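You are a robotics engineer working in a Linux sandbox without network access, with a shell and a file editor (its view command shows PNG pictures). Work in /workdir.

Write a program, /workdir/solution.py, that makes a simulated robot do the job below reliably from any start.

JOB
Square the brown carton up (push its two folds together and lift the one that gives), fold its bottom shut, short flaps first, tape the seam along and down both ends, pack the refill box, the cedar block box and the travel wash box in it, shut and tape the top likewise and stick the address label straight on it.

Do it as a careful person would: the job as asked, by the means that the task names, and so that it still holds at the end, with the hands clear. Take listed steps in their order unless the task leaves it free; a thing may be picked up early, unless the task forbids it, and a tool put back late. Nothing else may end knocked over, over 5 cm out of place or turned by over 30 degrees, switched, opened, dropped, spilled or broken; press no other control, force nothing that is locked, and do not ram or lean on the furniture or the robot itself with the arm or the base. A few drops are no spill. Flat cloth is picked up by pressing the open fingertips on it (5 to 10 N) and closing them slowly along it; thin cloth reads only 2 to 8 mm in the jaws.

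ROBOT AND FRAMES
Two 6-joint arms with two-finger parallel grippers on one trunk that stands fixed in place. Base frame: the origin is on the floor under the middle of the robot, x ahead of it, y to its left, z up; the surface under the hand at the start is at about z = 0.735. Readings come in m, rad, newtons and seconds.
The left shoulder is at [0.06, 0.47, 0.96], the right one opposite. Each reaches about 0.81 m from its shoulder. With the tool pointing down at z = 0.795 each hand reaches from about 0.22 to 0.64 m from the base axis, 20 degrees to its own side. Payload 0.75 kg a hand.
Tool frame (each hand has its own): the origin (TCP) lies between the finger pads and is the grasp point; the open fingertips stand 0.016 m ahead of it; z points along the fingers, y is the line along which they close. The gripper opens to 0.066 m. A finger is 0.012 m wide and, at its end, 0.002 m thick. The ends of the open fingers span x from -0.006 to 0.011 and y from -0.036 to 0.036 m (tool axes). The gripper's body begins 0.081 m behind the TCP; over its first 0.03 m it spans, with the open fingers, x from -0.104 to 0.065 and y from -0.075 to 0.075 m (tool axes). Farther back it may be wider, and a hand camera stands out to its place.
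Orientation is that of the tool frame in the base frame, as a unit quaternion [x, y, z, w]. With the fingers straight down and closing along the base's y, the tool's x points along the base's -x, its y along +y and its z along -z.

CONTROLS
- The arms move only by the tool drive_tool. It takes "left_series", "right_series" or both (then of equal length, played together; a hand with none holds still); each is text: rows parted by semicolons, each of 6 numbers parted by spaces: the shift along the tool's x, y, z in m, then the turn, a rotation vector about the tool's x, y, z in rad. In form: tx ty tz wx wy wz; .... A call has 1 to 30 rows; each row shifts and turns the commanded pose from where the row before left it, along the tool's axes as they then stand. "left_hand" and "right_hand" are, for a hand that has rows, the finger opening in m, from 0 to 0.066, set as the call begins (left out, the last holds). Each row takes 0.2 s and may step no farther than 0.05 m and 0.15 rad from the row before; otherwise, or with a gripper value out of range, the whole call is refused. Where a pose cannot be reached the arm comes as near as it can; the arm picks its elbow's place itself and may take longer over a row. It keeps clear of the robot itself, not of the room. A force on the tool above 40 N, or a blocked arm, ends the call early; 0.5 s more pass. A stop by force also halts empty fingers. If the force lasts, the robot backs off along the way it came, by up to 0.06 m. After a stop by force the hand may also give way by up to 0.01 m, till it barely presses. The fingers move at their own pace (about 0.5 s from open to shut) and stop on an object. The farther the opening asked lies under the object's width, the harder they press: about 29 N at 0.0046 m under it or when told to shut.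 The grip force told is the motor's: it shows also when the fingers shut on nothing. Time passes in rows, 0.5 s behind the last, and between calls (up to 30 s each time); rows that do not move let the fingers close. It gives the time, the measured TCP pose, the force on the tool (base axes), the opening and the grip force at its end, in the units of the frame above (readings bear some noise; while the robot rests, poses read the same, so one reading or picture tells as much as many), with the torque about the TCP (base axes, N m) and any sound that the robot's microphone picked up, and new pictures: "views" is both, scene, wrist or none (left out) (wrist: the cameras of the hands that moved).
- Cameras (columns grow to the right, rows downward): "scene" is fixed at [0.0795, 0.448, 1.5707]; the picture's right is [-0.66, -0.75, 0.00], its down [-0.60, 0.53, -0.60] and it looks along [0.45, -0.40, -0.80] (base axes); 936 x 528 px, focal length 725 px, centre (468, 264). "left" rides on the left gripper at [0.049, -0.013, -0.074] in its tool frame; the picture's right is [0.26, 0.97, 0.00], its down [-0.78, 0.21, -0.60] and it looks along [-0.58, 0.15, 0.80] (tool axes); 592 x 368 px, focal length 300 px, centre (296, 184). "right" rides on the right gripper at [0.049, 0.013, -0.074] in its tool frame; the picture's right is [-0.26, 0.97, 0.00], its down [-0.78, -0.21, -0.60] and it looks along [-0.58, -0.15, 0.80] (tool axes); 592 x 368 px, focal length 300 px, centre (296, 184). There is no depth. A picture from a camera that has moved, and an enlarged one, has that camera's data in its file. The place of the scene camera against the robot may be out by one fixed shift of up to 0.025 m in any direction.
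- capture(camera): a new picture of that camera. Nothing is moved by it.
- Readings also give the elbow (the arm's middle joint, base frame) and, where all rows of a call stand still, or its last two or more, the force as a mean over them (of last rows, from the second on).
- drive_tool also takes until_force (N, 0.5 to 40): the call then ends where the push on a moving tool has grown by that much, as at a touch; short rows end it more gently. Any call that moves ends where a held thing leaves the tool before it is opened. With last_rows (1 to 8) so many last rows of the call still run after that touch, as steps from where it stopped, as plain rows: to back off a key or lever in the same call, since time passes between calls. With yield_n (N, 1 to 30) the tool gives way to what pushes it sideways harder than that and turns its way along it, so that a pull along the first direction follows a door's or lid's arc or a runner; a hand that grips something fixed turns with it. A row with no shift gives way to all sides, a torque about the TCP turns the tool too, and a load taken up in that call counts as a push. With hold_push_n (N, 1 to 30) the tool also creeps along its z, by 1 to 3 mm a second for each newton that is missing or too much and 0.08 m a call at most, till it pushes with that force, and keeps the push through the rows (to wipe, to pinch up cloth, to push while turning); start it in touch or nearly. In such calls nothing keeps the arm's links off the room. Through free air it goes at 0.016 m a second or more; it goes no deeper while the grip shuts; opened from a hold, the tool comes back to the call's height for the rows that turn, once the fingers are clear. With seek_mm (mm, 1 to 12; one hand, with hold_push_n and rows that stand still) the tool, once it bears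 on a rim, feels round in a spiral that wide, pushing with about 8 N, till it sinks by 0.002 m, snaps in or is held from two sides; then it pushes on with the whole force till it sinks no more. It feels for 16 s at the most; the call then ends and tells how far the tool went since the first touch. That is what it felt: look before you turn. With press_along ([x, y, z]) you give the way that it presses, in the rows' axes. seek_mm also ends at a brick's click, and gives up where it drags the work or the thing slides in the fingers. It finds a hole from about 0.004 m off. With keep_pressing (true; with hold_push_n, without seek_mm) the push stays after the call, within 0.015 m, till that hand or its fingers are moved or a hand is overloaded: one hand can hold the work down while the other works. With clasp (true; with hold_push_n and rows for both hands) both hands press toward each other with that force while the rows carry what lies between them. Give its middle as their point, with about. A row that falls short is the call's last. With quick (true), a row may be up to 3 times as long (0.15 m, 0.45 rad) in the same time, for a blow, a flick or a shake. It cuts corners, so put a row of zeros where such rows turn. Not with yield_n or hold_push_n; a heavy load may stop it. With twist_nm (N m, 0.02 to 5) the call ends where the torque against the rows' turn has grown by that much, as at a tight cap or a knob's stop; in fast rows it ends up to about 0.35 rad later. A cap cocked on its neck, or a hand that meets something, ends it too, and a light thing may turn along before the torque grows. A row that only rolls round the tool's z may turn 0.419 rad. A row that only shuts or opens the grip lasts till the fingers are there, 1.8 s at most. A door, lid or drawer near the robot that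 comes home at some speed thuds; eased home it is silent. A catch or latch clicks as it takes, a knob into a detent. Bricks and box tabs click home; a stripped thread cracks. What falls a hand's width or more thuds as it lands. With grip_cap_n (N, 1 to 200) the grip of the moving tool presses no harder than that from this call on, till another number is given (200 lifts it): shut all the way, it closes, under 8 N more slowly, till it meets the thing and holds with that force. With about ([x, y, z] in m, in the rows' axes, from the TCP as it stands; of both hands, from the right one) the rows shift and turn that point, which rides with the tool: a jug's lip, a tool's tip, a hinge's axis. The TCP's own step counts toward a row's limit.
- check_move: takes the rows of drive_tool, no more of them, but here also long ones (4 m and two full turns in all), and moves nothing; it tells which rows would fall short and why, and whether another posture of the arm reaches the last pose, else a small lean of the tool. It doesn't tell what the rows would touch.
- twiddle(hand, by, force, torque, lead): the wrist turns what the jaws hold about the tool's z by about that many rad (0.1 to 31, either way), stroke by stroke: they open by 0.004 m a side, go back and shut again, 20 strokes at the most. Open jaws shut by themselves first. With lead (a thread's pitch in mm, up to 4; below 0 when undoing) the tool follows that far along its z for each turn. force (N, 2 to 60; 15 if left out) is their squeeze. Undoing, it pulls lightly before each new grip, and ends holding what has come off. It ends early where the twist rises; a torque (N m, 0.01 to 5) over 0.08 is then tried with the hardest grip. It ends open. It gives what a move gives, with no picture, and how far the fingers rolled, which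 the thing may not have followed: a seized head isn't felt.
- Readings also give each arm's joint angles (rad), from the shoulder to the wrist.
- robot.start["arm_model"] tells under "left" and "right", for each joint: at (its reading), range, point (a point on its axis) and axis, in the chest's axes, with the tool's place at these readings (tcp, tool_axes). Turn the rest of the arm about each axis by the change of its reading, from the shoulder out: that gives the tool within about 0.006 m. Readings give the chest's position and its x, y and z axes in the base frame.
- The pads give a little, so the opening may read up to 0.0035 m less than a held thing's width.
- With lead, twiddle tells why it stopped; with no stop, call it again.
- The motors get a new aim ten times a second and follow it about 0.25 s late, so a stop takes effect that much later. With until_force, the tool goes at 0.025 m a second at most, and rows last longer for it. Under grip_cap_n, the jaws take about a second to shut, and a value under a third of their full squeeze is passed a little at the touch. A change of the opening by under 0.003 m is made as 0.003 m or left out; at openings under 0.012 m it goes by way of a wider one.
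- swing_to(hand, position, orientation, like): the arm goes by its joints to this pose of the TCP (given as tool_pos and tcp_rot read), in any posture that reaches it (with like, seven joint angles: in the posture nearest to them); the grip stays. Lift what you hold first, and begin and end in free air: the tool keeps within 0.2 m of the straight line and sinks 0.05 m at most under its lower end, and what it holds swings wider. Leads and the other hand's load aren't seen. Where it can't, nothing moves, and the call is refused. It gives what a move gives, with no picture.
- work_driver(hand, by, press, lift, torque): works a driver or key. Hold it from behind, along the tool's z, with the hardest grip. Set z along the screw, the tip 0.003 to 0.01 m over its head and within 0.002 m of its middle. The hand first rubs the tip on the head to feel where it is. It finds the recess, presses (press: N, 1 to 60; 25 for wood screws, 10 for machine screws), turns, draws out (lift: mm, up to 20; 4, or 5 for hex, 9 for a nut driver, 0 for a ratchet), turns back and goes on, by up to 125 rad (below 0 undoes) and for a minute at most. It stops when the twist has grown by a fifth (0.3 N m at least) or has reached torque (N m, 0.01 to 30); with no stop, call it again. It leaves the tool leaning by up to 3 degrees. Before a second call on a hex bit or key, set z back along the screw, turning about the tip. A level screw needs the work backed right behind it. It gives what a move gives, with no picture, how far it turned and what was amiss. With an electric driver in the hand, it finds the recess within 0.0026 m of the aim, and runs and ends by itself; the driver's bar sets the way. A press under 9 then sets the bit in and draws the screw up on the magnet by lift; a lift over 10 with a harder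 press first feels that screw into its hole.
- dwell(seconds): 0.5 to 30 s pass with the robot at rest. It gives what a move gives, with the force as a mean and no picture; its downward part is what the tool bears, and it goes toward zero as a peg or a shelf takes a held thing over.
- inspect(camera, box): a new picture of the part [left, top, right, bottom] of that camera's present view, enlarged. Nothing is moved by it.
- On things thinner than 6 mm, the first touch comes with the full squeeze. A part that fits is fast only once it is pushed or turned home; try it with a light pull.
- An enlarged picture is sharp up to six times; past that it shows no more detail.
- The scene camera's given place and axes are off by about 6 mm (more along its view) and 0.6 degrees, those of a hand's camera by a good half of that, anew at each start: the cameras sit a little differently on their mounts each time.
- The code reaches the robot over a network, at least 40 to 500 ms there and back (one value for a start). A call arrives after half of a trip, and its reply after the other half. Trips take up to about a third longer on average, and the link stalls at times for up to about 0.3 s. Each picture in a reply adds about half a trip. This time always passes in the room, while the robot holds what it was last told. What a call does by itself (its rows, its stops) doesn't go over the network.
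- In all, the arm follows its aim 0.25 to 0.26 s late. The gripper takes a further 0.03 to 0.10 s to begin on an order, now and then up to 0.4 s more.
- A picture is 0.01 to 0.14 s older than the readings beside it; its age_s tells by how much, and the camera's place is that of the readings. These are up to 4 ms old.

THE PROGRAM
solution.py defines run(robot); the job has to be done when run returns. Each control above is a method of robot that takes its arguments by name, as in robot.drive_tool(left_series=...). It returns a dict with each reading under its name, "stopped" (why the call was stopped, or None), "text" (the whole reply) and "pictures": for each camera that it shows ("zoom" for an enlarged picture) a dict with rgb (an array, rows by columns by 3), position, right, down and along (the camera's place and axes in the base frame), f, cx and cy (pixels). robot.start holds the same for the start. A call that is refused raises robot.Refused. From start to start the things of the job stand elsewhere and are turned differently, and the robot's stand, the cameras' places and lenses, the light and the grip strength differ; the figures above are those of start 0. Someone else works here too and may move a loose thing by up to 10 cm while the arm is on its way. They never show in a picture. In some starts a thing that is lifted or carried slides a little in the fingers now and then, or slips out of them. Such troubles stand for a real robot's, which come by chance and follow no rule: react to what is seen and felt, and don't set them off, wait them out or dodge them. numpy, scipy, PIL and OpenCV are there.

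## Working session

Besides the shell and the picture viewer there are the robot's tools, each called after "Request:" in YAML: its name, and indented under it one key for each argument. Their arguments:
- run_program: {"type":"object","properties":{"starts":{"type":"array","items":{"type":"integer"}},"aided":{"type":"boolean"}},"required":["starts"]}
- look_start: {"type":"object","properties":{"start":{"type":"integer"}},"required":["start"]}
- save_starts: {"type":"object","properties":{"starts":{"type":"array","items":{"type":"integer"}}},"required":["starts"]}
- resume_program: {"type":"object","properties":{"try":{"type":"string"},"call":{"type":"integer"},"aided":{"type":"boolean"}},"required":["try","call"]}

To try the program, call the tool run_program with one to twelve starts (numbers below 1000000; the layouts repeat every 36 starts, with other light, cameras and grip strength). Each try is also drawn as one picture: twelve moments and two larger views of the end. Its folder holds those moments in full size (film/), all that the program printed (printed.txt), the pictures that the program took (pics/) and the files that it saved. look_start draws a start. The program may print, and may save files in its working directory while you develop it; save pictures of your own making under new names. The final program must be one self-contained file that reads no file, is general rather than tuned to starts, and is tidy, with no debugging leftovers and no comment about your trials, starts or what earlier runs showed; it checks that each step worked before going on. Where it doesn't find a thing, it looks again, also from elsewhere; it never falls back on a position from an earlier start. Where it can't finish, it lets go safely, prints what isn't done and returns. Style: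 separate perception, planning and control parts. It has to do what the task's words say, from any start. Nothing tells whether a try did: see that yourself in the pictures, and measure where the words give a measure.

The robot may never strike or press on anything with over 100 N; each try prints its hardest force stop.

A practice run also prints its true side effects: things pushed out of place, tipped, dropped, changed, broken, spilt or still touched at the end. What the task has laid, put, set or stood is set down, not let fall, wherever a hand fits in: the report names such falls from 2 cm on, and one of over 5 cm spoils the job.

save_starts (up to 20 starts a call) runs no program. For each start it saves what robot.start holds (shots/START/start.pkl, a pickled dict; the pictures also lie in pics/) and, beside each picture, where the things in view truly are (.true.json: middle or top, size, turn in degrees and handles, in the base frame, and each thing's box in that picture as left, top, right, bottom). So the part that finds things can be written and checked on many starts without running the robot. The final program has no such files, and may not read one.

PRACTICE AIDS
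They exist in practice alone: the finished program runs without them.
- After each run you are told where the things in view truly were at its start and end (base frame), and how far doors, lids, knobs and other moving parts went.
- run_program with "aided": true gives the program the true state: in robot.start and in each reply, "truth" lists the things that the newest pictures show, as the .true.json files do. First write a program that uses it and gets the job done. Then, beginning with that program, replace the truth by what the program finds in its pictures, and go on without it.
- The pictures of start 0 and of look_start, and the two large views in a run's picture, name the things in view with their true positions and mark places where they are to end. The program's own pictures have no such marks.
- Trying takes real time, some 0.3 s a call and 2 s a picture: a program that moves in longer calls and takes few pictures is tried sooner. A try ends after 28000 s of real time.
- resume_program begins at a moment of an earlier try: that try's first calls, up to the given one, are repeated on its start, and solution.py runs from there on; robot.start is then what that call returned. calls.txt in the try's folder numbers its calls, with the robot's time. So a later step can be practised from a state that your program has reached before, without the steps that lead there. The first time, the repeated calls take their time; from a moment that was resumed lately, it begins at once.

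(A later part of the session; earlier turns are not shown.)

```bash
cd /workdir; cat src/c_vision.py
```

```text
# ----------------------------------------------------------------------------
# Perception: pictures, and one estimate of the things and of the robot's own errors
# ----------------------------------------------------------------------------
def ramp(value, low, high):
    return np.clip((value - low) / (high - low), 0, 1)


def log_colours(rgb):
    """Warmth (red over blue), greenness and brightness of each pixel."""
    red, green, blue = np.log(cv2.split(rgb + 4))
    return np.dstack([red - blue, green - (red + blue) / 2, (red + green + blue) / 3])


def colour_map(colours, name):
    """How much each pixel looks like the named colour, given its colours against the table's."""
    warm, green, bright = cv2.split(colours)
    if name == "white":
        return ramp(bright, 0.15, 0.3) * ramp(-np.abs(warm), -0.48, -0.38)
    if name == "dark":
        return ramp(-bright, 0.45, 0.75)
    if name == "card":
        return ramp(warm, 0.28, 0.42) * ramp(green, -0.18, -0.1) * ramp(-green, -0.35, -0.28)
    if name == "green":
        return ramp(green, 0.1, 0.18) * ramp(2 * green - warm, 0.05, 0.2) * ramp(bright, -1.6, -1.3)
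    if name == "blue":
        return ramp(-warm, 0.2, 0.35) * np.maximum(ramp(bright, -0.8, -0.5), ramp(-warm, 0.55, 0.7))
    red = ramp(-green, 0.1, 0.2) * ramp(warm, 0.25, 0.45) * ramp(bright, -1.9, -1.6)
    return red if name == "red" else np.maximum(red, ramp(warm, 0.85, 1.05))


def sample(image, points):
    return cv2.remap(image, points.astype(np.float32), None, cv2.INTER_LINEAR,
                     borderMode=cv2.BORDER_REPLICATE)


def paint(canvas, outlines):
    for corners in outlines:
        hull = cv2.convexHull(np.clip(corners * 8, -2e5, 2e5).astype(np.int32))
        cv2.fillConvexPoly(canvas, hull, 1, shift=3)
    return canvas


class View:
    """One picture: its camera, its colours, and what the robot hides in it."""

    NEAR = 0.02

    def __init__(self, picture, camera, joints):
        self.camera = camera
        self.rgb = cv2.GaussianBlur(picture["rgb"].astype(np.float32), (0, 0), 0.7)
        self.size = self.rgb.shape[:2]
        self.focal, self.centre = picture["f"], vec(picture["cx"], picture["cy"]) - 0.5
        self.given = Pose(vec(*picture["position"]), frame(vec(*picture["along"]), vec(*picture["right"])))
        self.joints = joints.get(camera)
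        if self.joints is not None:
            tool = tool_pose(camera, self.joints)
            self.mount = Pose(tool.R.T @ (self.given.p - tool.p), tool.R.T @ self.given.R)
        self.colours = log_colours(self.rgb)
        self.robot = np.zeros(self.size, np.uint8)

    def pose(self, errors):
        """The camera's true pose for the given errors of its mount and of its arm."""
        if self.joints is None:
            return Pose(self.given.p + errors[:3], turn(errors[3:6]) @ self.given.R)
        tool = tool_pose(self.camera, true_joints(self.camera, self.joints, errors[6:]))
        return Pose(tool.p + tool.R @ (self.mount.p + errors[:3]),
                    tool.R @ turn(errors[3:6]) @ self.mount.R)

    def project(self, pose, points):
        """Pixels and depths of points."""
        local = (points - pose.p) @ pose.R
        depth = np.maximum(local[..., 2:], self.NEAR)
        return self.centre + self.focal * local[..., :2] / depth, depth[..., 0]

    def table_colour(self, pose):
        """Median colour of the bare table top, or None if too little of it shows."""
        grid = np.mgrid[0.26:0.7:0.008, -0.5:0.6:0.008].reshape(2, -1).T
        pixels, depth = self.project(pose, np.c_[grid, np.full(len(grid), TABLE)])
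        shown = (pixels > 0).all(1) & (pixels < self.size[::-1]).all(1) & (depth > self.NEAR)
        if shown.sum() < 100:
            return None
        colours = sample(self.colours, pixels[None, shown])[0]
        grey = (np.abs(colours[:, 0] - 0.06) < 0.25) & (np.abs(colours[:, 1] - 0.02) < 0.12)
        colours = colours[grey & (colours[:, 2] > np.log(70))]
        return np.median(colours, 0) if len(colours) > 100 else None

    def cover_balls(self, pose, centres, radii):
        pixels, depth = self.project(pose, centres)
        for pixel, distance, radius in zip(pixels, depth, radii):
            if distance > radius + self.NEAR:
                size = self.focal * (radius + 0.012) / distance
                cv2.circle(self.robot, tuple(int(v) for v in pixel), int(size), 1, -1)

    def cover_solid(self, pose, corners):
        """Marks what a convex solid hides; the part of it behind the camera is cut off."""
        depth = (corners - pose.p) @ pose.R[:, 2] - self.NEAR
        cuts = [a + (b - a) * da / (da - db) for a, da in zip(corners, depth) if da > 0
                for b, db in zip(corners, depth) if db <= 0]
        if depth.max() > 0:
            paint(self.robot, [self.project(pose, np.vstack([corners[depth > 0], *cuts]))[0]])


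def true_joints(hand, joints, errors):
    """Where the joints stand when the motors read `joints`."""
    return joints + errors[:6] + errors[6:12]


class Fit:
    """Fits a thing's outline to a picture. The unknowns are in standard deviations of the estimate."""

    def __init__(self, view, thing, mean, root, camera_size, in_front):
        self.view, self.thing, self.mean, self.root, self.split = view, thing, mean, root, camera_size
        self.cuts = np.cumsum([len(part) for part in thing.parts(mean[camera_size:])])[:-1]
        self.millimetre = view.focal * 0.001 / np.median(self.corners(np.zeros(len(mean)))[1])
        self.like = colour_map(view.colours, thing.colour)
        if thing.name in BOX_SIZES:
            size = 2 * int(12 * self.millimetre) + 3
            beside = cv2.dilate(cv2.blur(self.like, (3, 3)), np.ones((size, size), np.uint8))
            self.like = np.maximum(self.like, beside * colour_map(view.colours, "white"))
        dark = (view.colours[..., 2] < -1.0) & (thing.colour not in ("white", "dark"))
        self.hidden = (((view.robot > 0) | dark) & (self.like < 0.5) | in_front).astype(np.float32)

    def corners(self, unknowns):
        state = self.mean + self.root @ unknowns
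        points = np.vstack(self.thing.parts(state[self.split:]))
        return self.view.project(self.view.pose(state[:self.split]), points)

    def slopes(self, unknowns):
        """How the corners' pixels move with each unknown."""
        here = self.corners(unknowns)[0]
        return np.stack([self.corners(unknowns + 1e-3 * step)[0] - here
                         for step in np.eye(len(unknowns))], -1) / 1e-3

    def search(self, random):
        """Rough fit: the pose whose silhouette best covers the thing's colour and nothing else."""
        unknowns = np.zeros(len(self.mean))
        slopes = self.slopes(unknowns)
        _, spread, modes = np.linalg.svd(slopes.reshape(-1, len(unknowns)), full_matrices=False)
        spread = spread / np.sqrt(len(slopes))
        modes, spread = modes[spread > 0.7], spread[spread > 0.7]
        if not len(spread):
            return unknowns
        extent = np.ptp(self.corners(unknowns)[0], axis=0).max()
        scale = min(1, max(70 / extent, 0.12))
        like, hidden = (cv2.resize(image, None, fx=scale, fy=scale, interpolation=cv2.INTER_AREA)
                        for image in (self.like, self.hidden))
        inside, around = (2 * like - 1) * (1 - hidden), ramp(like, 0.3, 1) * (1 - hidden)

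        def cover(weights):
            pixels = (self.corners(weights @ modes)[0] + 0.5) * scale - 0.5
            return paint(np.zeros(like.shape, np.uint8), np.split(pixels, self.cuts))

        area = max(cover(0 * spread).sum(), 0.1 * (extent * scale) ** 2)

        def score(weights):
            mask = cover(weights)
            ring = cv2.dilate(mask, np.ones((9, 9), np.uint8)) - mask
            fit = np.vdot(inside, mask) - np.vdot(around, ring)
            return 60 * fit / area - 0.5 * weights @ weights

        count = int(np.clip(np.prod(np.maximum(8 * spread[:3] / extent, 1)) * 60, 80, 1500))
        tried = [0 * spread] + list(random.standard_normal((count, len(spread))))
        ranked = [(score(weights), weights) for weights in tried]
        for step in np.geomspace(min(spread[0], extent / 3), 0.7 / scale, 12):
            ranked = sorted(ranked, key=lambda entry: -entry[0])[:12]
            for index in random.integers(12, size=60) * random.integers(1, 3, size=60) // 2:
                weights = ranked[index][1] + random.standard_normal(len(spread)) * np.minimum(
                    0.6, step / spread) * (random.random(len(spread)) < 0.6)
                ranked.append((score(weights), weights))
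        return max(ranked, key=lambda entry: entry[0])[1] @ modes

    def outline(self, pixels, depth):
        """Points on the silhouette: the two corners each lies between, its place and its normal."""
        parts = np.split(np.arange(len(pixels)), self.cuts)
        filled = paint(np.zeros(self.view.size, np.uint8), [pixels[part] for part in parts])
        found = []
        for part in parts:
            hull = part[cv2.convexHull(pixels[part].astype(np.float32), returnPoints=False)[:, 0]]
            for first, second in zip(hull, np.roll(hull, -1)):
                edge = pixels[second] - pixels[first]
                length = np.hypot(*edge)
                if length > 1 and min(depth[first], depth[second]) > View.NEAR:
                    count = int(min(length / 4, 400)) + 1
                    found += [(first, second, (i + 0.5) / count, edge[1] / length, -edge[0] / length,
                               length / count) for i in range(count)]
        found = np.reshape(found, (-1, 6))
        first, second = found[:, :2].T.astype(int)
        share, normal, length = found[:, 2:3], found[:, 3:5], found[:, 5]
        points = pixels[first] * (1 - share) + pixels[second] * share
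        keep = (points > 5).all(1) & (points < np.array(self.view.size[::-1]) - 6).all(1)
        if keep.any():
            keep &= sample(filled.astype(np.float32), (points + 1.8 * normal)[None])[0] < 0.3
        return first[keep], second[keep], share[keep], points[keep], normal[keep], length[keep]

    def edges(self, points, normals, span):
        """Distance along each normal to the thing's edge, whether one is there, and whether it would show."""
        steps = np.arange(-span - 4, span + 5)
        line = points[:, None] + steps[:, None] * normals[:, None]
        rgb, like, hidden = (sample(image, line) for image in (self.view.rgb, self.like, self.hidden))

        def at(values, shift):
            return values[:, 4 + shift:len(steps) - 4 + shift]

        slope = np.linalg.norm(at(rgb, 1) - at(rgb, -1), axis=-1)
        contrast = (at(like, -2) + at(like, -3) - at(like, 2) - at(like, 3)) / 2
        covered = np.maximum(at(hidden, 3), at(hidden, 4))
        merit = np.sqrt(slope) * ramp(contrast, 0.15, 0.5) * (1 - covered)
        best = np.argmax((merit * np.exp(-(steps[4:-4] / span) ** 2))[:, 1:-1], 1) + 1
        rows = np.arange(len(points))
        before, peak, after = (slope[rows, best + shift] for shift in (-1, 0, 1))
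        fine = np.clip((after - before) / 2 / np.maximum(2 * peak - before - after, 1e-3), -1, 1)
        return best - span + fine, merit[rows, best] > 1.5, covered[:, span] < 0.5

    def refine(self, unknowns):
        """Fine fit to the edges. Gives the unknowns, their precision, and the share of the outline found."""
        noise = np.hypot(0.4, 0.7 * self.millimetre)
        precision = np.eye(len(unknowns))
        for span in np.geomspace(4 + 10 * self.millimetre, 3 + 2 * self.millimetre, 6).astype(int):
            first, second, share, points, normal, length = self.outline(*self.corners(unknowns))
            if len(points) < 10:
                return unknowns, precision, 0
            offset, found, shown = self.edges(points, normal, span)
            slopes = self.slopes(unknowns)
            rows = np.einsum("nc,ncu->nu", normal, slopes[first] * (1 - share[..., None])
                             + slopes[second] * share[..., None])
            step = np.zeros(len(unknowns))
            for tolerance in np.geomspace(span / 2, 1.5 * noise, 5):
                trust = found / (1 + ((offset - rows @ step) / tolerance) ** 2) ** 2
                weight = trust * length / (10 + 25 * self.millimetre) / noise ** 2
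                precision = np.eye(len(unknowns)) + rows.T @ (rows * weight[:, None])
                step = np.linalg.solve(precision, rows.T @ (weight * offset) - unknowns)
            unknowns = unknowns + step
        matched = length @ (found & (np.abs(offset - rows @ step) < 2.5 * noise))
        return unknowns, precision, matched / max(length @ (shown | found), 80 * self.millimetre, 30)


class Estimate:
    """One Gaussian belief over named groups of unknowns."""

    def __init__(self):
        self.mean, self.cov, self.index = np.zeros(0), np.zeros((0, 0)), {}

    def __getitem__(self, name):
        return self.mean[self.index[name]]

    def spread(self, name):
        return np.sqrt(self.cov.diagonal()[self.index[name]])

    def set(self, name, mean, spread):
        """Replaces what is known of a group."""
        if name not in self.index:
            self.index[name] = len(self.mean) + np.arange(len(spread))
            self.mean, self.cov = np.pad(self.mean, (0, len(spread))), np.pad(self.cov, (0, len(spread)))
        ids = self.index[name]
        self.mean[ids] = mean
        self.cov[ids, :] = self.cov[:, ids] = 0
        self.loosen(name, spread)

    def loosen(self, name, spread):
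        ids = self.index[name]
        self.cov[ids, ids] += np.square(spread)

    def part(self, names):
        """Indices, mean and a square root of the covariance of some groups."""
        ids = np.concatenate([self.index[name] for name in names])
        return ids, self.mean[ids], np.linalg.cholesky(self.cov[np.ix_(ids, ids)] + 1e-12 * np.eye(len(ids)))

    def learn(self, ids, root, unknowns, precision):
        gain = np.linalg.solve(root, self.cov[ids]).T
        self.mean = self.mean + gain @ unknowns
        self.cov = self.cov - gain @ (np.eye(len(ids)) - np.linalg.inv(precision)) @ gain.T


# Where each thing is looked for: ranges of x and y, and the yaw with its spread.
REGIONS = {"flat carton": ((0.1, 0.7), (-0.4, 0.35), -np.pi / 2, 0.4),
           "leaflet": ((0.6, 0.95), (-0.3, 0.3), -np.pi / 2, 0.15),
           "gun": ((0.2, 0.7), (-0.7, -0.15), -1.2, 0.4),
           "label": ((0.35, 0.8), (-0.6, -0.12), 0, 0.45),
           **{name: ((0.2, 0.8), (-0.2, 0.6), 0, 1.0) for name in BOX_SIZES}}
# How far a joint may stand from its reading: all the time, and besides that from posture to posture.
JOINT_OFFSET = vec(0.02, 0.012, 0.014, 0.05, 0.03, 0.04)
PLAY = vec(0.0015, 0.0015, 0.002, 0.004, 0.004, 0.004)


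class World:
    """Where the things are, and how the cameras and the arms differ from what the robot tells."""

    def __init__(self):
        self.random = np.random.default_rng(1)
        self.estimate = Estimate()
        self.table = {}
        self.estimate.set("scene", 0, np.r_[[0.014] * 3, [0.01] * 3])
        for hand in HANDS:
            self.estimate.set(hand, 0, np.r_[[0.0035] * 3, [0.005] * 3, JOINT_OFFSET])
            self.estimate.set(hand + " play", 0, PLAY)
        self.carton = Carton()
        things = [Thing("flat carton", "card", flat_carton_parts()),
                  Thing("leaflet", "white", leaflet_parts()),
                  Thing("gun", "gun", [part + GUN_HEIGHT * Z for part in gun_parts()]),
                  Thing("label", "white", [block(LABEL_SIZE, LABEL_HEIGHT * Z)])]
        things += [Thing(name, BOX_COLOURS[name], [block(size - vec(0, 0.001, 0.002), (size[2] / 2 - 0.001) * Z)])
                   for name, size in BOX_SIZES.items()]
        self.things = {thing.name: thing for thing in things + [self.carton, Fingers()]}
        self.known = set()
        for thing in things:
            self.estimate.set(thing.name, 0, np.ones(3))

    def camera_groups(self, camera):
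        return [camera] if camera == "scene" else [camera, camera + " play"]

    def camera_pose(self, view):
        return view.pose(self.estimate.part(self.camera_groups(view.camera))[1])

    def true_joints(self, hand, motors):
        return true_joints(hand, motors, np.r_[self.estimate[hand][6:], np.zeros(6)])

    def place(self, name):
        return self.things[name].pose(self.estimate[name])

    def parts(self, name):
        return self.things[name].parts(self.estimate[name])

    def view(self, picture, camera, joints, openings):
        """Prepares a picture that was taken with the arms at the given readings."""
        view = View(picture, camera, joints)
        if camera in HANDS:
            self.estimate.set(camera + " play", 0, PLAY)
            for wedge in finger_wedges(openings[camera], 0.0015):
                view.cover_solid(Pose(view.mount.p + self.estimate[camera][:3], view.mount.R), wedge)
        pose = self.camera_pose(view)
        for hand in HANDS:
            if hand != camera:
                view.cover_balls(pose, *arm_balls(hand, joints[hand], openings[hand]))
        view.cover_solid(pose, block(vec(0.5, 1.4, 0.05), vec(-0.08, 0, 0.795)))
        table = view.table_colour(pose)
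        if table is not None:
            self.table[camera] = table
        view.colours = view.colours - self.table.get(camera, vec(0.06, 0.02, np.log(130))).astype(np.float32)
        return view

    def in_front(self, view, name):
        """Pixels where another thing stands before this one."""
        pose = self.camera_pose(view)
        mask = np.zeros(view.size, np.uint8)
        if name not in ("carton", "fingers") and "carton" in self.known and self.carton.stance != "lying":
            paint(mask, [view.project(pose, part)[0] for part in self.parts("carton")])
        return mask > 0

    def find_fingers(self, view, opening):
        """Learns from the open fingers in a hand's picture how the camera sits on the hand."""
        view = copy.copy(view)
        view.given, view.joints, view.robot = view.mount, None, np.zeros_like(view.robot)
        self.estimate.set("fingers", opening, [0.0002])
        found = self.find(view, "fingers")
        self.known.discard("fingers")
        return found

    def discover(self, view, name):
        """Looks for a thing wherever it may lie, starting from the patches of its colour."""
        thing, (x_range, y_range, yaw, yaw_spread) = self.things[name], REGIONS[name]
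        pose, state = self.camera_pose(view), self.estimate[name].copy()
        taken = np.zeros(view.size, np.uint8)
        for other in self.known - {name}:
            paint(taken, [view.project(pose, part)[0] for part in self.parts(other)])
        mask = (colour_map(view.colours, thing.colour) > 0.5) & (cv2.dilate(taken, np.ones((7, 7))) == 0)
        rows, columns = np.nonzero(cv2.morphologyEx(mask.astype(np.uint8), cv2.MORPH_OPEN, np.ones((2, 2))))
        rays = np.c_[(np.c_[columns, rows] - view.centre) / view.focal, np.ones(len(rows))] @ pose.R.T
        rays = rays[rays[:, 2] < -0.1]
        corners = np.vstack(thing.shape(state))
        middle, size = corners.mean(0), np.ptp(corners, axis=0).max()
        points = pose.p + rays * ((TABLE + middle[2] - pose.p[2]) / rays[:, 2:])
        points = points[(points[:, 0] > x_range[0]) & (points[:, 0] < x_range[1])
                        & (points[:, 1] > y_range[0]) & (points[:, 1] < y_range[1])]
        saved = self.estimate.mean.copy(), self.estimate.cov.copy()
        for _ in range(3):
            if len(points) < 30:
                break
            some = points[::len(points) // 400 + 1]
            seed = some[np.argmax((np.linalg.norm(some - some[:, None], axis=-1) < 0.45 * size).sum(1))]
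            near = np.linalg.norm(points - seed, axis=1) < 0.6 * size
            state[:3] = np.r_[(points[near].mean(0) - spin(2, yaw) @ middle)[:2], yaw]
            self.estimate.set(name, state, np.r_[[0.01 + 0.15 * size] * 2, yaw_spread, self.estimate.spread(name)[3:]])
            if self.find(view, name):
                return True
            self.estimate.mean, self.estimate.cov = saved[0].copy(), saved[1].copy()
            points = points[~near]
        return False

    def find(self, view, name):
        """Fits a thing to a picture and learns from it; tells whether it was found."""
        groups = self.camera_groups(view.camera)
        ids, mean, root = self.estimate.part(groups + [name])
        fit = Fit(view, self.things[name], mean, root, len(ids) - len(self.estimate[name]),
                  self.in_front(view, name))
        unknowns, precision, share = fit.refine(fit.search(self.random))
        self.last = (fit, unknowns, share)
        if share < 0.55 or unknowns @ unknowns > 30:
            return False
        self.estimate.learn(ids, root, unknowns, precision)
        self.known.add(name)
        return True
```

```bash
cd /workdir; cat src/d_plan.py src/e_control.py; cat dev/shim.py dev/fake.py tmp/x1.py
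```

```text
# ----------------------------------------------------------------------------
# Planning: free ways for the arms, and places to look from
# ----------------------------------------------------------------------------
Obstacle = namedtuple("Obstacle", "pose low high")
BASE_FRAME = Pose(np.zeros(3), np.eye(3))
FURNITURE = [Obstacle(BASE_FRAME, vec(-2, -2, 0), vec(2, 2, TABLE)),
             Obstacle(BASE_FRAME, vec(-2, -2, 0), vec(0.17, 2, 0.82)),
             Obstacle(BASE_FRAME, vec(-2, -2, 0), vec(2, -0.7, 3))]
JOINT_COST = vec(1.5, 1.5, 1.2, 0.6, 0.8, 0.4)
HAND_CAMERA = {hand: Pose(vec(0.049, 0.013 * side, -0.074),
                          frame(vec(-0.58, -0.15 * side, 0.8), vec(-0.26 * side, 0.97, 0)))
               for hand, side in MIRROR.items()}


def joint_line(start, end, step):
    count = int(np.abs((end - start) * JOINT_COST).max() / step) + 1
    return np.linspace(start, end, count + 1)


class Planner:
    def __init__(self, world, arms):
        self.world, self.arms = world, arms
        self.random = np.random.default_rng(2)

    def obstacles(self, ignore):
        found = list(FURNITURE)
        for name in self.world.known.difference(ignore):
            pose = self.world.place(name)
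            local = (np.vstack(self.world.parts(name)) - pose.p) @ pose.R
            if name == "label":
                found.append(Obstacle(pose, vec(-0.04, -0.06, 0), vec(0.088, 0.06, LABEL_HEIGHT)))
            if name == "leaflet":
                face = Pose(pose.p + pose.R @ local[0] - pose.R[:, 0] * local[0, 0],
                            pose.R @ frame(local[1] - local[0], X))
                found.append(Obstacle(face, vec(-0.21, 0, 0), vec(0.21, 0.3, 0.297)))
            else:
                found.append(Obstacle(pose, local.min(0), local.max(0)))
        return found

    def clearance(self, hand, joints, ignore=(), alone=False):
        """Least distance of an arm, and of what it holds, from everything else, for each posture."""
        arm = self.arms[hand]
        centres, radii = arm_balls(hand, np.atleast_2d(joints), arm.opening, arm.held)
        centres, radii = centres[:, 2:], radii[2:]
        gaps = []
        for pose, low, high in self.obstacles(ignore):
            local = (centres - pose.p) @ pose.R
            outside = np.maximum(low - local, local - high)
            gaps.append(np.linalg.norm(np.maximum(outside, 0), axis=-1) + np.minimum(outside.max(-1), 0))
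        column = np.linalg.norm(centres - SHOULDER[hand] + 0.06 * Z, axis=-1) - 0.1
        gaps.append(np.where(np.arange(len(radii)) > 7, column, 1))
        if not alone:
            other = self.arms[HANDS[1 - HANDS.index(hand)]]
            others, sizes = arm_balls(other.hand, other.joints, other.opening, other.held)
            gaps.append((np.linalg.norm(centres[:, :, None] - others, axis=-1) - sizes).min(-1) - 0.01)
        return (np.min(gaps, 0) - radii).min(-1)

    def route(self, hand, start, end, ignore=(), margin=0.035):
        """Postures between which the arm may move by its joints, the last one being `end`."""
        ends = np.array([start, end])
        tight = self.clearance(hand, ends, ignore) - 0.004

        def free(first, second):
            line = joint_line(first, second, 0.05)
            away = np.abs((line[:, None] - ends) * JOINT_COST).max(-1)
            needed = np.minimum((tight + 0.06 * away).min(1), margin)
            return (self.clearance(hand, line, ignore) > needed).all()

        def length(*stops):
            return np.linalg.norm(np.diff(stops, axis=0) * JOINT_COST, axis=1).sum()

        if free(start, end):
            return [end]
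        for spread in (0.3, 0.5, 0.8):
            share = np.clip(self.random.uniform(-0.3, 1.3, (600, 1)), 0, 1)
            vias = start + share * (end - start) + self.random.normal(0, spread, (600, 6)) * (
                self.random.uniform(0.3, 1, (600, 1)))
            vias = np.clip(vias, JOINT_LOW + 0.3, JOINT_HIGH - 0.3)
            if min(start[4], end[4]) > 0:
                vias[:, 4] = np.maximum(vias[:, 4], 0.25)
            vias = sorted(vias[self.clearance(hand, vias, ignore) > margin],
                          key=lambda via: length(start, via, end))[:150]
            firsts, lasts = [], []
            for via in vias:
                reached, leads = free(start, via), free(via, end)
                if reached and leads:
                    return [via, end]
                firsts += [via] * reached
                lasts += [via] * leads
            for first, last in sorted(((a, b) for a in firsts[:12] for b in lasts[:12]),
                                      key=lambda pair: length(start, *pair, end)):
                if free(first, last):
                    return [first, last, end]
        raise Failed(f"there is no free way for the {hand} arm")

    def viewpoint(self, hand, points, near, distance=0.3, loose=1.0):
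        """A free posture, as like `near` as may be, in which the hand's camera shows the points."""
        mount = HAND_CAMERA[hand]

        def cost(joints):
            tool = tool_pose(hand, joints)
            local = ((points - tool.p[:, None]) @ tool.R - mount.p) @ mount.R
            depth = np.maximum(local[..., 2], 0.02)
            across, down = local[..., 0] / depth, local[..., 1] / depth
            beyond = (np.maximum(np.abs(across) - 0.8, 0) + np.maximum(-down - 0.5, 0)
                      + np.maximum(down + 0.15 - 0.35 * ramp(-np.abs(across), -0.4, -0.2), 0))
            return (12 * np.minimum(beyond, 1.5).mean(1) + 3 * np.log(depth.mean(1) / distance) ** 2
                    + np.square((joints - near) * JOINT_COST).sum(1) / loose
                    + 300 * np.maximum(0.045 - self.clearance(hand, joints), 0)
                    + 20 * np.maximum(0.3 - joints[:, 4] * np.sign(near[4]), 0))

        best = near[None]
        for spread in np.geomspace(0.6, 0.04, 9):
            tried = best[self.random.integers(len(best), size=250)] + self.random.normal(0, spread, (250, 6))
            tried = np.clip(np.vstack([best, tried]), JOINT_LOW + vec(0.15, 0.15, 0.4, 0.15, 0.15, 0.15),
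                            JOINT_HIGH - 0.15)
            best = tried[np.argsort(cost(tried))[:15]]
        return best[0]


# ----------------------------------------------------------------------------
# Control: soft arms that follow paths and press with a wanted force
# ----------------------------------------------------------------------------
JOINT_STIFFNESS = vec(78, 400, 160, 80, 110, 20)
JOINT_LAG = vec(4.5, 12.5, 8, 2.8, 2.2, 4.5) * 1e-3
Payload = namedtuple("Payload", "weight centre contact")
NO_PAYLOAD = Payload(0, np.zeros(3), np.zeros(3))


def between(first, second, share):
    return Pose(first.p + share * (second.p - first.p),
                first.R @ turn(share * turn_between(first.R, second.R)))


def step_count(first, second, shift, angle):
    return max(1, int(np.ceil(max(np.linalg.norm(second.p - first.p) / shift,
                                  np.linalg.norm(turn_between(first.R, second.R)) / angle) - 1e-6)))


class Arm:
    """What one arm was told and what it reads. Poses and `joints` are true ones, not the motors'."""

    def __init__(self, hand, world, reading):
        self.hand, self.world = hand, world
        self.read(reading)
        self.goal = self.motors
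        self.command = None
        self.in_step = False
        self.way, self.trim = np.zeros(6), np.zeros(6)
        self.force, self.payload, self.held = NO_FORCE, NO_PAYLOAD, ()

    def read(self, reading):
        hand = self.hand
        pose = Pose(vec(*reading[hand + "_tool_pos"]),
                    Rotation.from_quat(reading[hand + "_tcp_rot"]).as_matrix())
        self.motors = nearest_posture(hand, pose, np.delete(reading[hand + "_joint angles"], 2))
        self.opening = reading[hand + "_grip_width"]
        self.squeeze = reading[hand + "_grasp_force"]
        self.felt = vec(*reading[hand + "_wrist_force"])

    @property
    def joints(self):
        return self.world.true_joints(self.hand, self.motors)

    @property
    def aimed_joints(self):
        return self.world.true_joints(self.hand, self.goal)

    @property
    def pose(self):
        return tool_pose(self.hand, self.joints)

    @property
    def aim(self):
        return tool_pose(self.hand, self.aimed_joints)

    @property
    def tips(self):
        return self.pose.p + FINGERTIP * self.pose.R[:, 2]

    def motors_for(self, joints):
        return 2 * joints - self.world.true_joints(self.hand, joints)

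    def command_for(self, goal, way, force):
        """The pose to command so that the arm, with its sag and friction, gets to the goal and presses."""
        rotation = tool_pose(self.hand, goal).R
        weight, centre, contact = self.payload
        load = np.r_[force + weight * Z,
                     np.cross(rotation @ contact, force) + np.cross(rotation @ centre, weight * Z)]
        stretch = UPPER_ARM * np.sin(goal[1] + UPPER_ARM_BEND) + FOREARM * np.sin(goal[1] + goal[2])
        sag = vec(0, 0.015 + 0.052 * (stretch - 0.45), 0.008, 0, 0.004, 0)
        joints = goal + JOINT_LAG * way - sag + self.trim + jacobian(self.hand, goal).T @ load / JOINT_STIFFNESS
        return tool_pose(self.hand, np.clip(joints, JOINT_LOW + vec(0.01, 0.01, 0.19, 0.01, 0.01, 0.01),
                                            JOINT_HIGH - 0.01))

    def plan(self, goals, force):
        """Goal, way of the joints and command for each row, while the force goes to the given one."""
        rows, last, way = [], self.goal, self.way
        for count, goal in enumerate(goals, 1):
            way = np.clip(way + np.clip((goal - last) / 0.002, -1, 1), -1, 1)
            pressing = self.force + (force - self.force) * count / len(goals)
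            rows.append((goal, way, self.command_for(goal, way, pressing)))
            last = goal
        return rows

    def stopped(self, on_line=None):
        """Takes up that the robot has set the command back to about where the tool is."""
        self.goal, self.way, self.force, self.in_step = self.motors, np.zeros(6), NO_FORCE, False
        measured = tool_pose(self.hand, self.motors)
        if on_line is None:
            self.command = between(measured, self.command_for(self.motors, self.way, NO_FORCE), 0.5)
        else:
            first, second = on_line
            line = second.p - first.p
            self.command = Pose(first.p + line * ((measured.p - first.p) @ line) / (line @ line + 1e-10), second.R)


class Control:
    def __init__(self, robot, world):
        self.robot, self.world = robot, world
        self.arms = {hand: Arm(hand, world, robot.start) for hand in HANDS}
        self.planner = Planner(world, self.arms)
        self.sounds = []

    def call(self, tool, **arguments):
        reply = getattr(self.robot, tool)(**arguments)
        if "left_tool_pos" in reply:
            for arm in self.arms.values():
                arm.read(reply)
        for line in re.findall(r"heard: (.*)", reply["text"]):
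            self.sounds += line.split(", ")
        return reply

    def view(self, picture, camera):
        return self.world.view(picture, camera, {hand: arm.motors for hand, arm in self.arms.items()},
                               {hand: arm.opening for hand, arm in self.arms.items()})

    def capture(self, camera):
        return self.view(self.call("capture", camera=camera)["pictures"][camera], camera)

    def get_in_step(self, hand):
        """Gives the arm an absolute command, so that the rows after it start from a known pose."""
        arm = self.arms[hand]
        arm.command = arm.command_for(arm.goal, arm.way, NO_FORCE)
        self.call("swing_to", hand=hand, position=arm.command.p.tolist(),
                  orientation=Rotation.from_matrix(arm.command.R).as_quat().tolist(),
                  like=np.insert(arm.goal, 2, 0).tolist())
        arm.in_step = True

    def play(self, goals, grip=None, force=None, **options):
        """Runs the arms through equally many sets of motor angles. Tells whether they got to the end."""
        arms = [self.arms[hand] for hand in goals]
        grip, force = grip or {}, force or {}
        plans = [arm.plan(goals[arm.hand], force.get(arm.hand, arm.force)) for arm in arms]
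        rows = [[(arm.goal, arm.way, arm.command) for arm in arms]]
        for row in zip(*plans):
            last = rows[-1]
            count = max(step_count(old[2], new[2], 0.048, 0.145) for old, new in zip(last, row))
            rows += [[(new[0], new[1], between(old[2], new[2], part / count)) for old, new in zip(last, row)]
                     for part in range(1, count + 1)]
        for arm in arms:
            arm.force = force.get(arm.hand, arm.force)
        for start in range(0, len(rows) - 1, 30):
            chunk = rows[start:start + 31]
            for index, arm in enumerate(arms):
                poses = [row[index][2] for row in chunk]
                options[arm.hand + "_series"] = "; ".join(
                    " ".join(f"{value:.6f}" for value in np.r_[(new.p - old.p) @ old.R, turn_between(old.R, new.R)])
                    for old, new in zip(poses, poses[1:]))
                if arm.hand in grip:
                    options[arm.hand + "_hand"] = grip[arm.hand]
                arm.goal, arm.way, arm.command = chunk[-1][index]
            reply = self.call("drive_tool", views="none", **options)
            halt = reply["stopped"] or ""
            short = [arm for arm in arms if f"{arm.hand} hand out of reach" in reply["text"]]
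            for index, arm in enumerate(arms):
                if "row's line" in halt:
                    row = int(re.search(r"row (\d+)", halt).group(1))
                    arm.stopped((chunk[row - 1][index][2], chunk[row][index][2]))
                elif halt or arm in short:
                    arm.stopped()
            if halt or short:
                return False
        return True

    def move_both(self, paths, speed=0.03, turning=0.12, hold=0, **options):
        """Moves the tools along straight lines through their poses; speeds are in m and rad per row."""
        paths = {hand: [self.arms[hand].aim] + ([path] if isinstance(path, Pose) else list(path))
                 for hand, path in paths.items()}
        joints = {hand: [self.arms[hand].aimed_joints] for hand in paths}
        for leg in range(len(next(iter(paths.values()))) - 1):
            count = max(step_count(*path[leg:leg + 2], speed, turning) for path in paths.values())
            for hand, path in paths.items():
                for part in range(1, count + 1):
                    pose = between(*path[leg:leg + 2], part / count)
                    joints[hand].append(nearest_posture(hand, pose, joints[hand][-1]))
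        goals = {hand: [self.arms[hand].motors_for(q) for q in series[1:] + series[-1:] * hold]
                 for hand, series in joints.items()}
        return self.play(goals, **options)

    def move(self, hand, path, grip=None, force=None, **options):
        return self.move_both({hand: path}, grip=None if grip is None else {hand: grip},
                              force=None if force is None else {hand: force}, **options)

    def shift(self, hand, shift, **options):
        return self.move(hand, shifted(self.arms[hand].aim, shift), **options)

    def stay(self, hands, rows, **options):
        """Keeps the aim while the grip or the force changes."""
        return self.play({hand: [self.arms[hand].goal] * rows for hand in hands}, **options)

    def grip(self, hand, opening, rows=4):
        self.stay([hand], rows, grip={hand: opening})
        return self.arms[hand].opening

    def settle(self, *hands, tolerance=0.0015):
        """Trims the command until the tools, in free air, are where they are aimed."""
        for _ in range(2):
            arms = [arm for arm in map(self.arms.get, hands) if np.linalg.norm(arm.pose.p - arm.aim.p) > tolerance]
            for arm in arms:
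                error = arm.goal - arm.motors
                error[np.abs(error) < 0.002] = 0
                arm.trim = arm.trim + np.clip(error * np.where(error * arm.way > 0, 0.9, 0.6), -0.03, 0.03)
                arm.way = np.where(error, np.sign(error), arm.way)
            if arms:
                self.stay([arm.hand for arm in arms], 1)

    def travel(self, hand, target, grip=None, ignore=(), flipped=False):
        """Goes round everything to a pose or to true joint angles."""
        arm = self.arms[hand]
        end = postures(hand, target)[flipped] if isinstance(target, Pose) else target
        if joint_margin(end) < 0:
            raise Failed(f"the {hand} arm cannot take the pose it needs")
        for _ in range(3):
            if not arm.in_step:
                self.get_in_step(hand)
            stops = [arm.aimed_joints] + self.planner.route(hand, arm.aimed_joints, end, ignore)
            line = np.vstack([joint_line(a, b, 0.01)[1:] for a, b in zip(stops, stops[1:])])
            poses, picked = tool_pose(hand, np.vstack([stops[0], line])), [0]
            for index in range(1, len(line)):
                last = picked[-1]
                if (np.linalg.norm(poses.p[index] - poses.p[last]) > 0.033
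                        or np.vdot(poses.R[index], poses.R[last]) < 1 + 2 * np.cos(0.115)
                        or np.abs(line[index] - line[last]).max() > 0.13):
                    picked.append(index)
            goals = [arm.motors_for(line[index - 1]) for index in picked[1:] + [len(line)]]
            arm.trim = np.zeros(6)
            arrived = self.play({hand: goals}, None if grip is None else {hand: grip}, {hand: NO_FORCE})
            if arrived and np.abs(arm.motors - arm.goal).max() < 0.3:
                return
            arm.stopped()
        raise Failed(f"the {hand} arm did not get where it was sent")


# ---- development only ----
import builtins, pickle, os, sys, time
sys.path.insert(0,'/workdir/dev')
np.set_printoptions(precision=4,suppress=True,linewidth=220)
_log=open('log.txt','w') if 'runs' in os.getcwd() else None
def log(*a): builtins.print(*a,file=_log,flush=True)
class Spy:
    def __init__(s,robot,n=0):
        s.robot=robot; s.start=robot.start; s.Refused=robot.Refused; s.n=n; s.truth={}; s.t=0; s.take(robot.start)
    def take(s,r):
        s.t=r.get('time',s.t)
        for t in r.get('truth') or []: s.truth[t['name'].replace('brown carton','c')]=dict(t,at=s.n)
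    def __getattr__(s,name):
        if name.startswith('__'): raise AttributeError(name)
        def f(**k):
            r=getattr(s.robot,name)(**k); s.n+=1; s.take(r)
            if r.get('stopped') and 'was asked' not in r['stopped']: log('   STOP',s.n,r['stopped'][:110])
            for l in r['text'].split('\n'):
                if 'reach' in l or ('heard' in l and 'rip' not in l): log('   !!',s.n,l[:200])
            return r
        return f
"""kinematic dry run of solution.py: python3 dev/fake.py START"""
import sys,pickle,numpy as np,time
sys.path.insert(0,'/workdir'); import solution as S
from scipy.spatial.transform import Rotation as Rot
class Fake:
    class Refused(Exception): pass
    def __init__(s,n):
        s.start=pickle.load(open(f'/workdir/shots/{n}/start.pkl','rb')); s.r=dict(s.start); s.t=0
        s.start['truth']=list(pickle.load(open('/workdir/tmp/truth0.pkl','rb'))[n].values())
        s.P={h:S.Pose(np.array(s.r[h+'_tool_pos']),Rot.from_quat(s.r[h+'_tcp_rot']).as_matrix()) for h in S.HANDS}
    def put(s,h,P,near=None):
        s.P[h]=P; q=S.nearest_posture(h,P,np.delete(s.r[h+'_joint angles'] if near is None else near,2))
        s.r[h+'_tool_pos']=P.p.tolist(); s.r[h+'_tcp_rot']=Rot.from_matrix(P.R).as_quat().tolist(); s.r[h+'_joint angles']=np.insert(q,2,0).tolist()
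    def out(s): return dict(s.r,text='',stopped=None,time=s.t)
    def swing_to(s,hand,position,orientation,like): s.put(hand,S.Pose(np.array(position),Rot.from_quat(orientation).as_matrix()),like); s.t+=1.6; return s.out()
    def drive_tool(s,**k):
        for h in S.HANDS:
            if h+'_series' in k:
                rows=[np.array(r.split(),float) for r in k[h+'_series'].split(';')]; assert len(rows)<=30
                for r in rows:
                    assert np.linalg.norm(r[:3])<=0.05 and np.linalg.norm(r[3:])<=0.15
                    P=s.P[h]; s.put(h,S.Pose(P.p+P.R@r[:3],P.R@S.turn(r[3:])))
            if h+'_hand' in k: s.r[h+'_grip_width']=k[h+'_hand']
        s.t+=0.2*len(rows)+0.5; return s.out()
    def capture(s,camera): return s.out()
    def dwell(s,seconds): return s.out()
if __name__=='__main__':
    t=time.time(); S.run(Fake(int(sys.argv[1]))); print('cpu',time.time()-t)
def run(robot):
    spy=Spy(robot); w=World(); c=Control(spy,w); data=[]; rng=np.random.default_rng(5)
    T=spy.truth
    DOWN=frame(-Z,-X)
    TN={'carton':'c','leaflet':'carton leaflet','gun':'red tape gun','label':'address label'}
    def grab(cam):
        r=c.call('capture',camera=cam); data.append(dict(cam=cam,pic=r['pictures'][cam],J={h:a.motors for h,a in c.arms.items()},O={h:a.opening for h,a in c.arms.items()},way={h:a.way for h,a in c.arms.items()},n=spy.n)); return r
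    v=c.view(robot.start['pictures']['scene'],'scene')
    for n in ('carton','leaflet'): w.find(v,n)
    w.known.add('leaflet')
    park={'left':Pose(vec(0.27,0.6,1.08),DOWN),'right':Pose(vec(0.26,-0.55,1.10),DOWN)}
    for h in ('right','left'): c.travel(h,park[h])
    grab('scene')
    for n in w.things:
        t=T.get(TN.get(n,n))
        if t:
            e=w.estimate[n].copy(); e[:2]=t['centre'][:2]; e[2]=np.radians(t['yaw']+90*(n=='label')); w.estimate.set(n,e,np.full(len(e),0.002)); w.known.add(n)
    pts=np.vstack(w.parts('carton'))[::5]
    for h in HANDS:
        for i in range(22):
            near=postures(h,Pose(vec(0.4,-0.15*MIRROR[h],1.0),DOWN))[0]+rng.normal(0,1,6)*vec(0.3,0.3,0.4,0.9,0.5,1.6)
            near=np.clip(near,JOINT_LOW+0.3,JOINT_HIGH-0.3); near[4]=max(near[4],0.3)
            q=c.planner.viewpoint(h,pts,near,distance=rng.uniform(0.28,0.42),loose=2)
            try: c.travel(h,q,grip=0.066 if i%2 else 0.0)
            except Failed as e: log(e); continue
            c.stay([h],1); grab(h); log(h,spy.n,q,c.arms[h].motors-c.arms[h].goal)
        c.travel(h,park[h])
    grab('scene')
    pickle.dump((data,T),open('data.pkl','wb')); log('time',spy.t)
```

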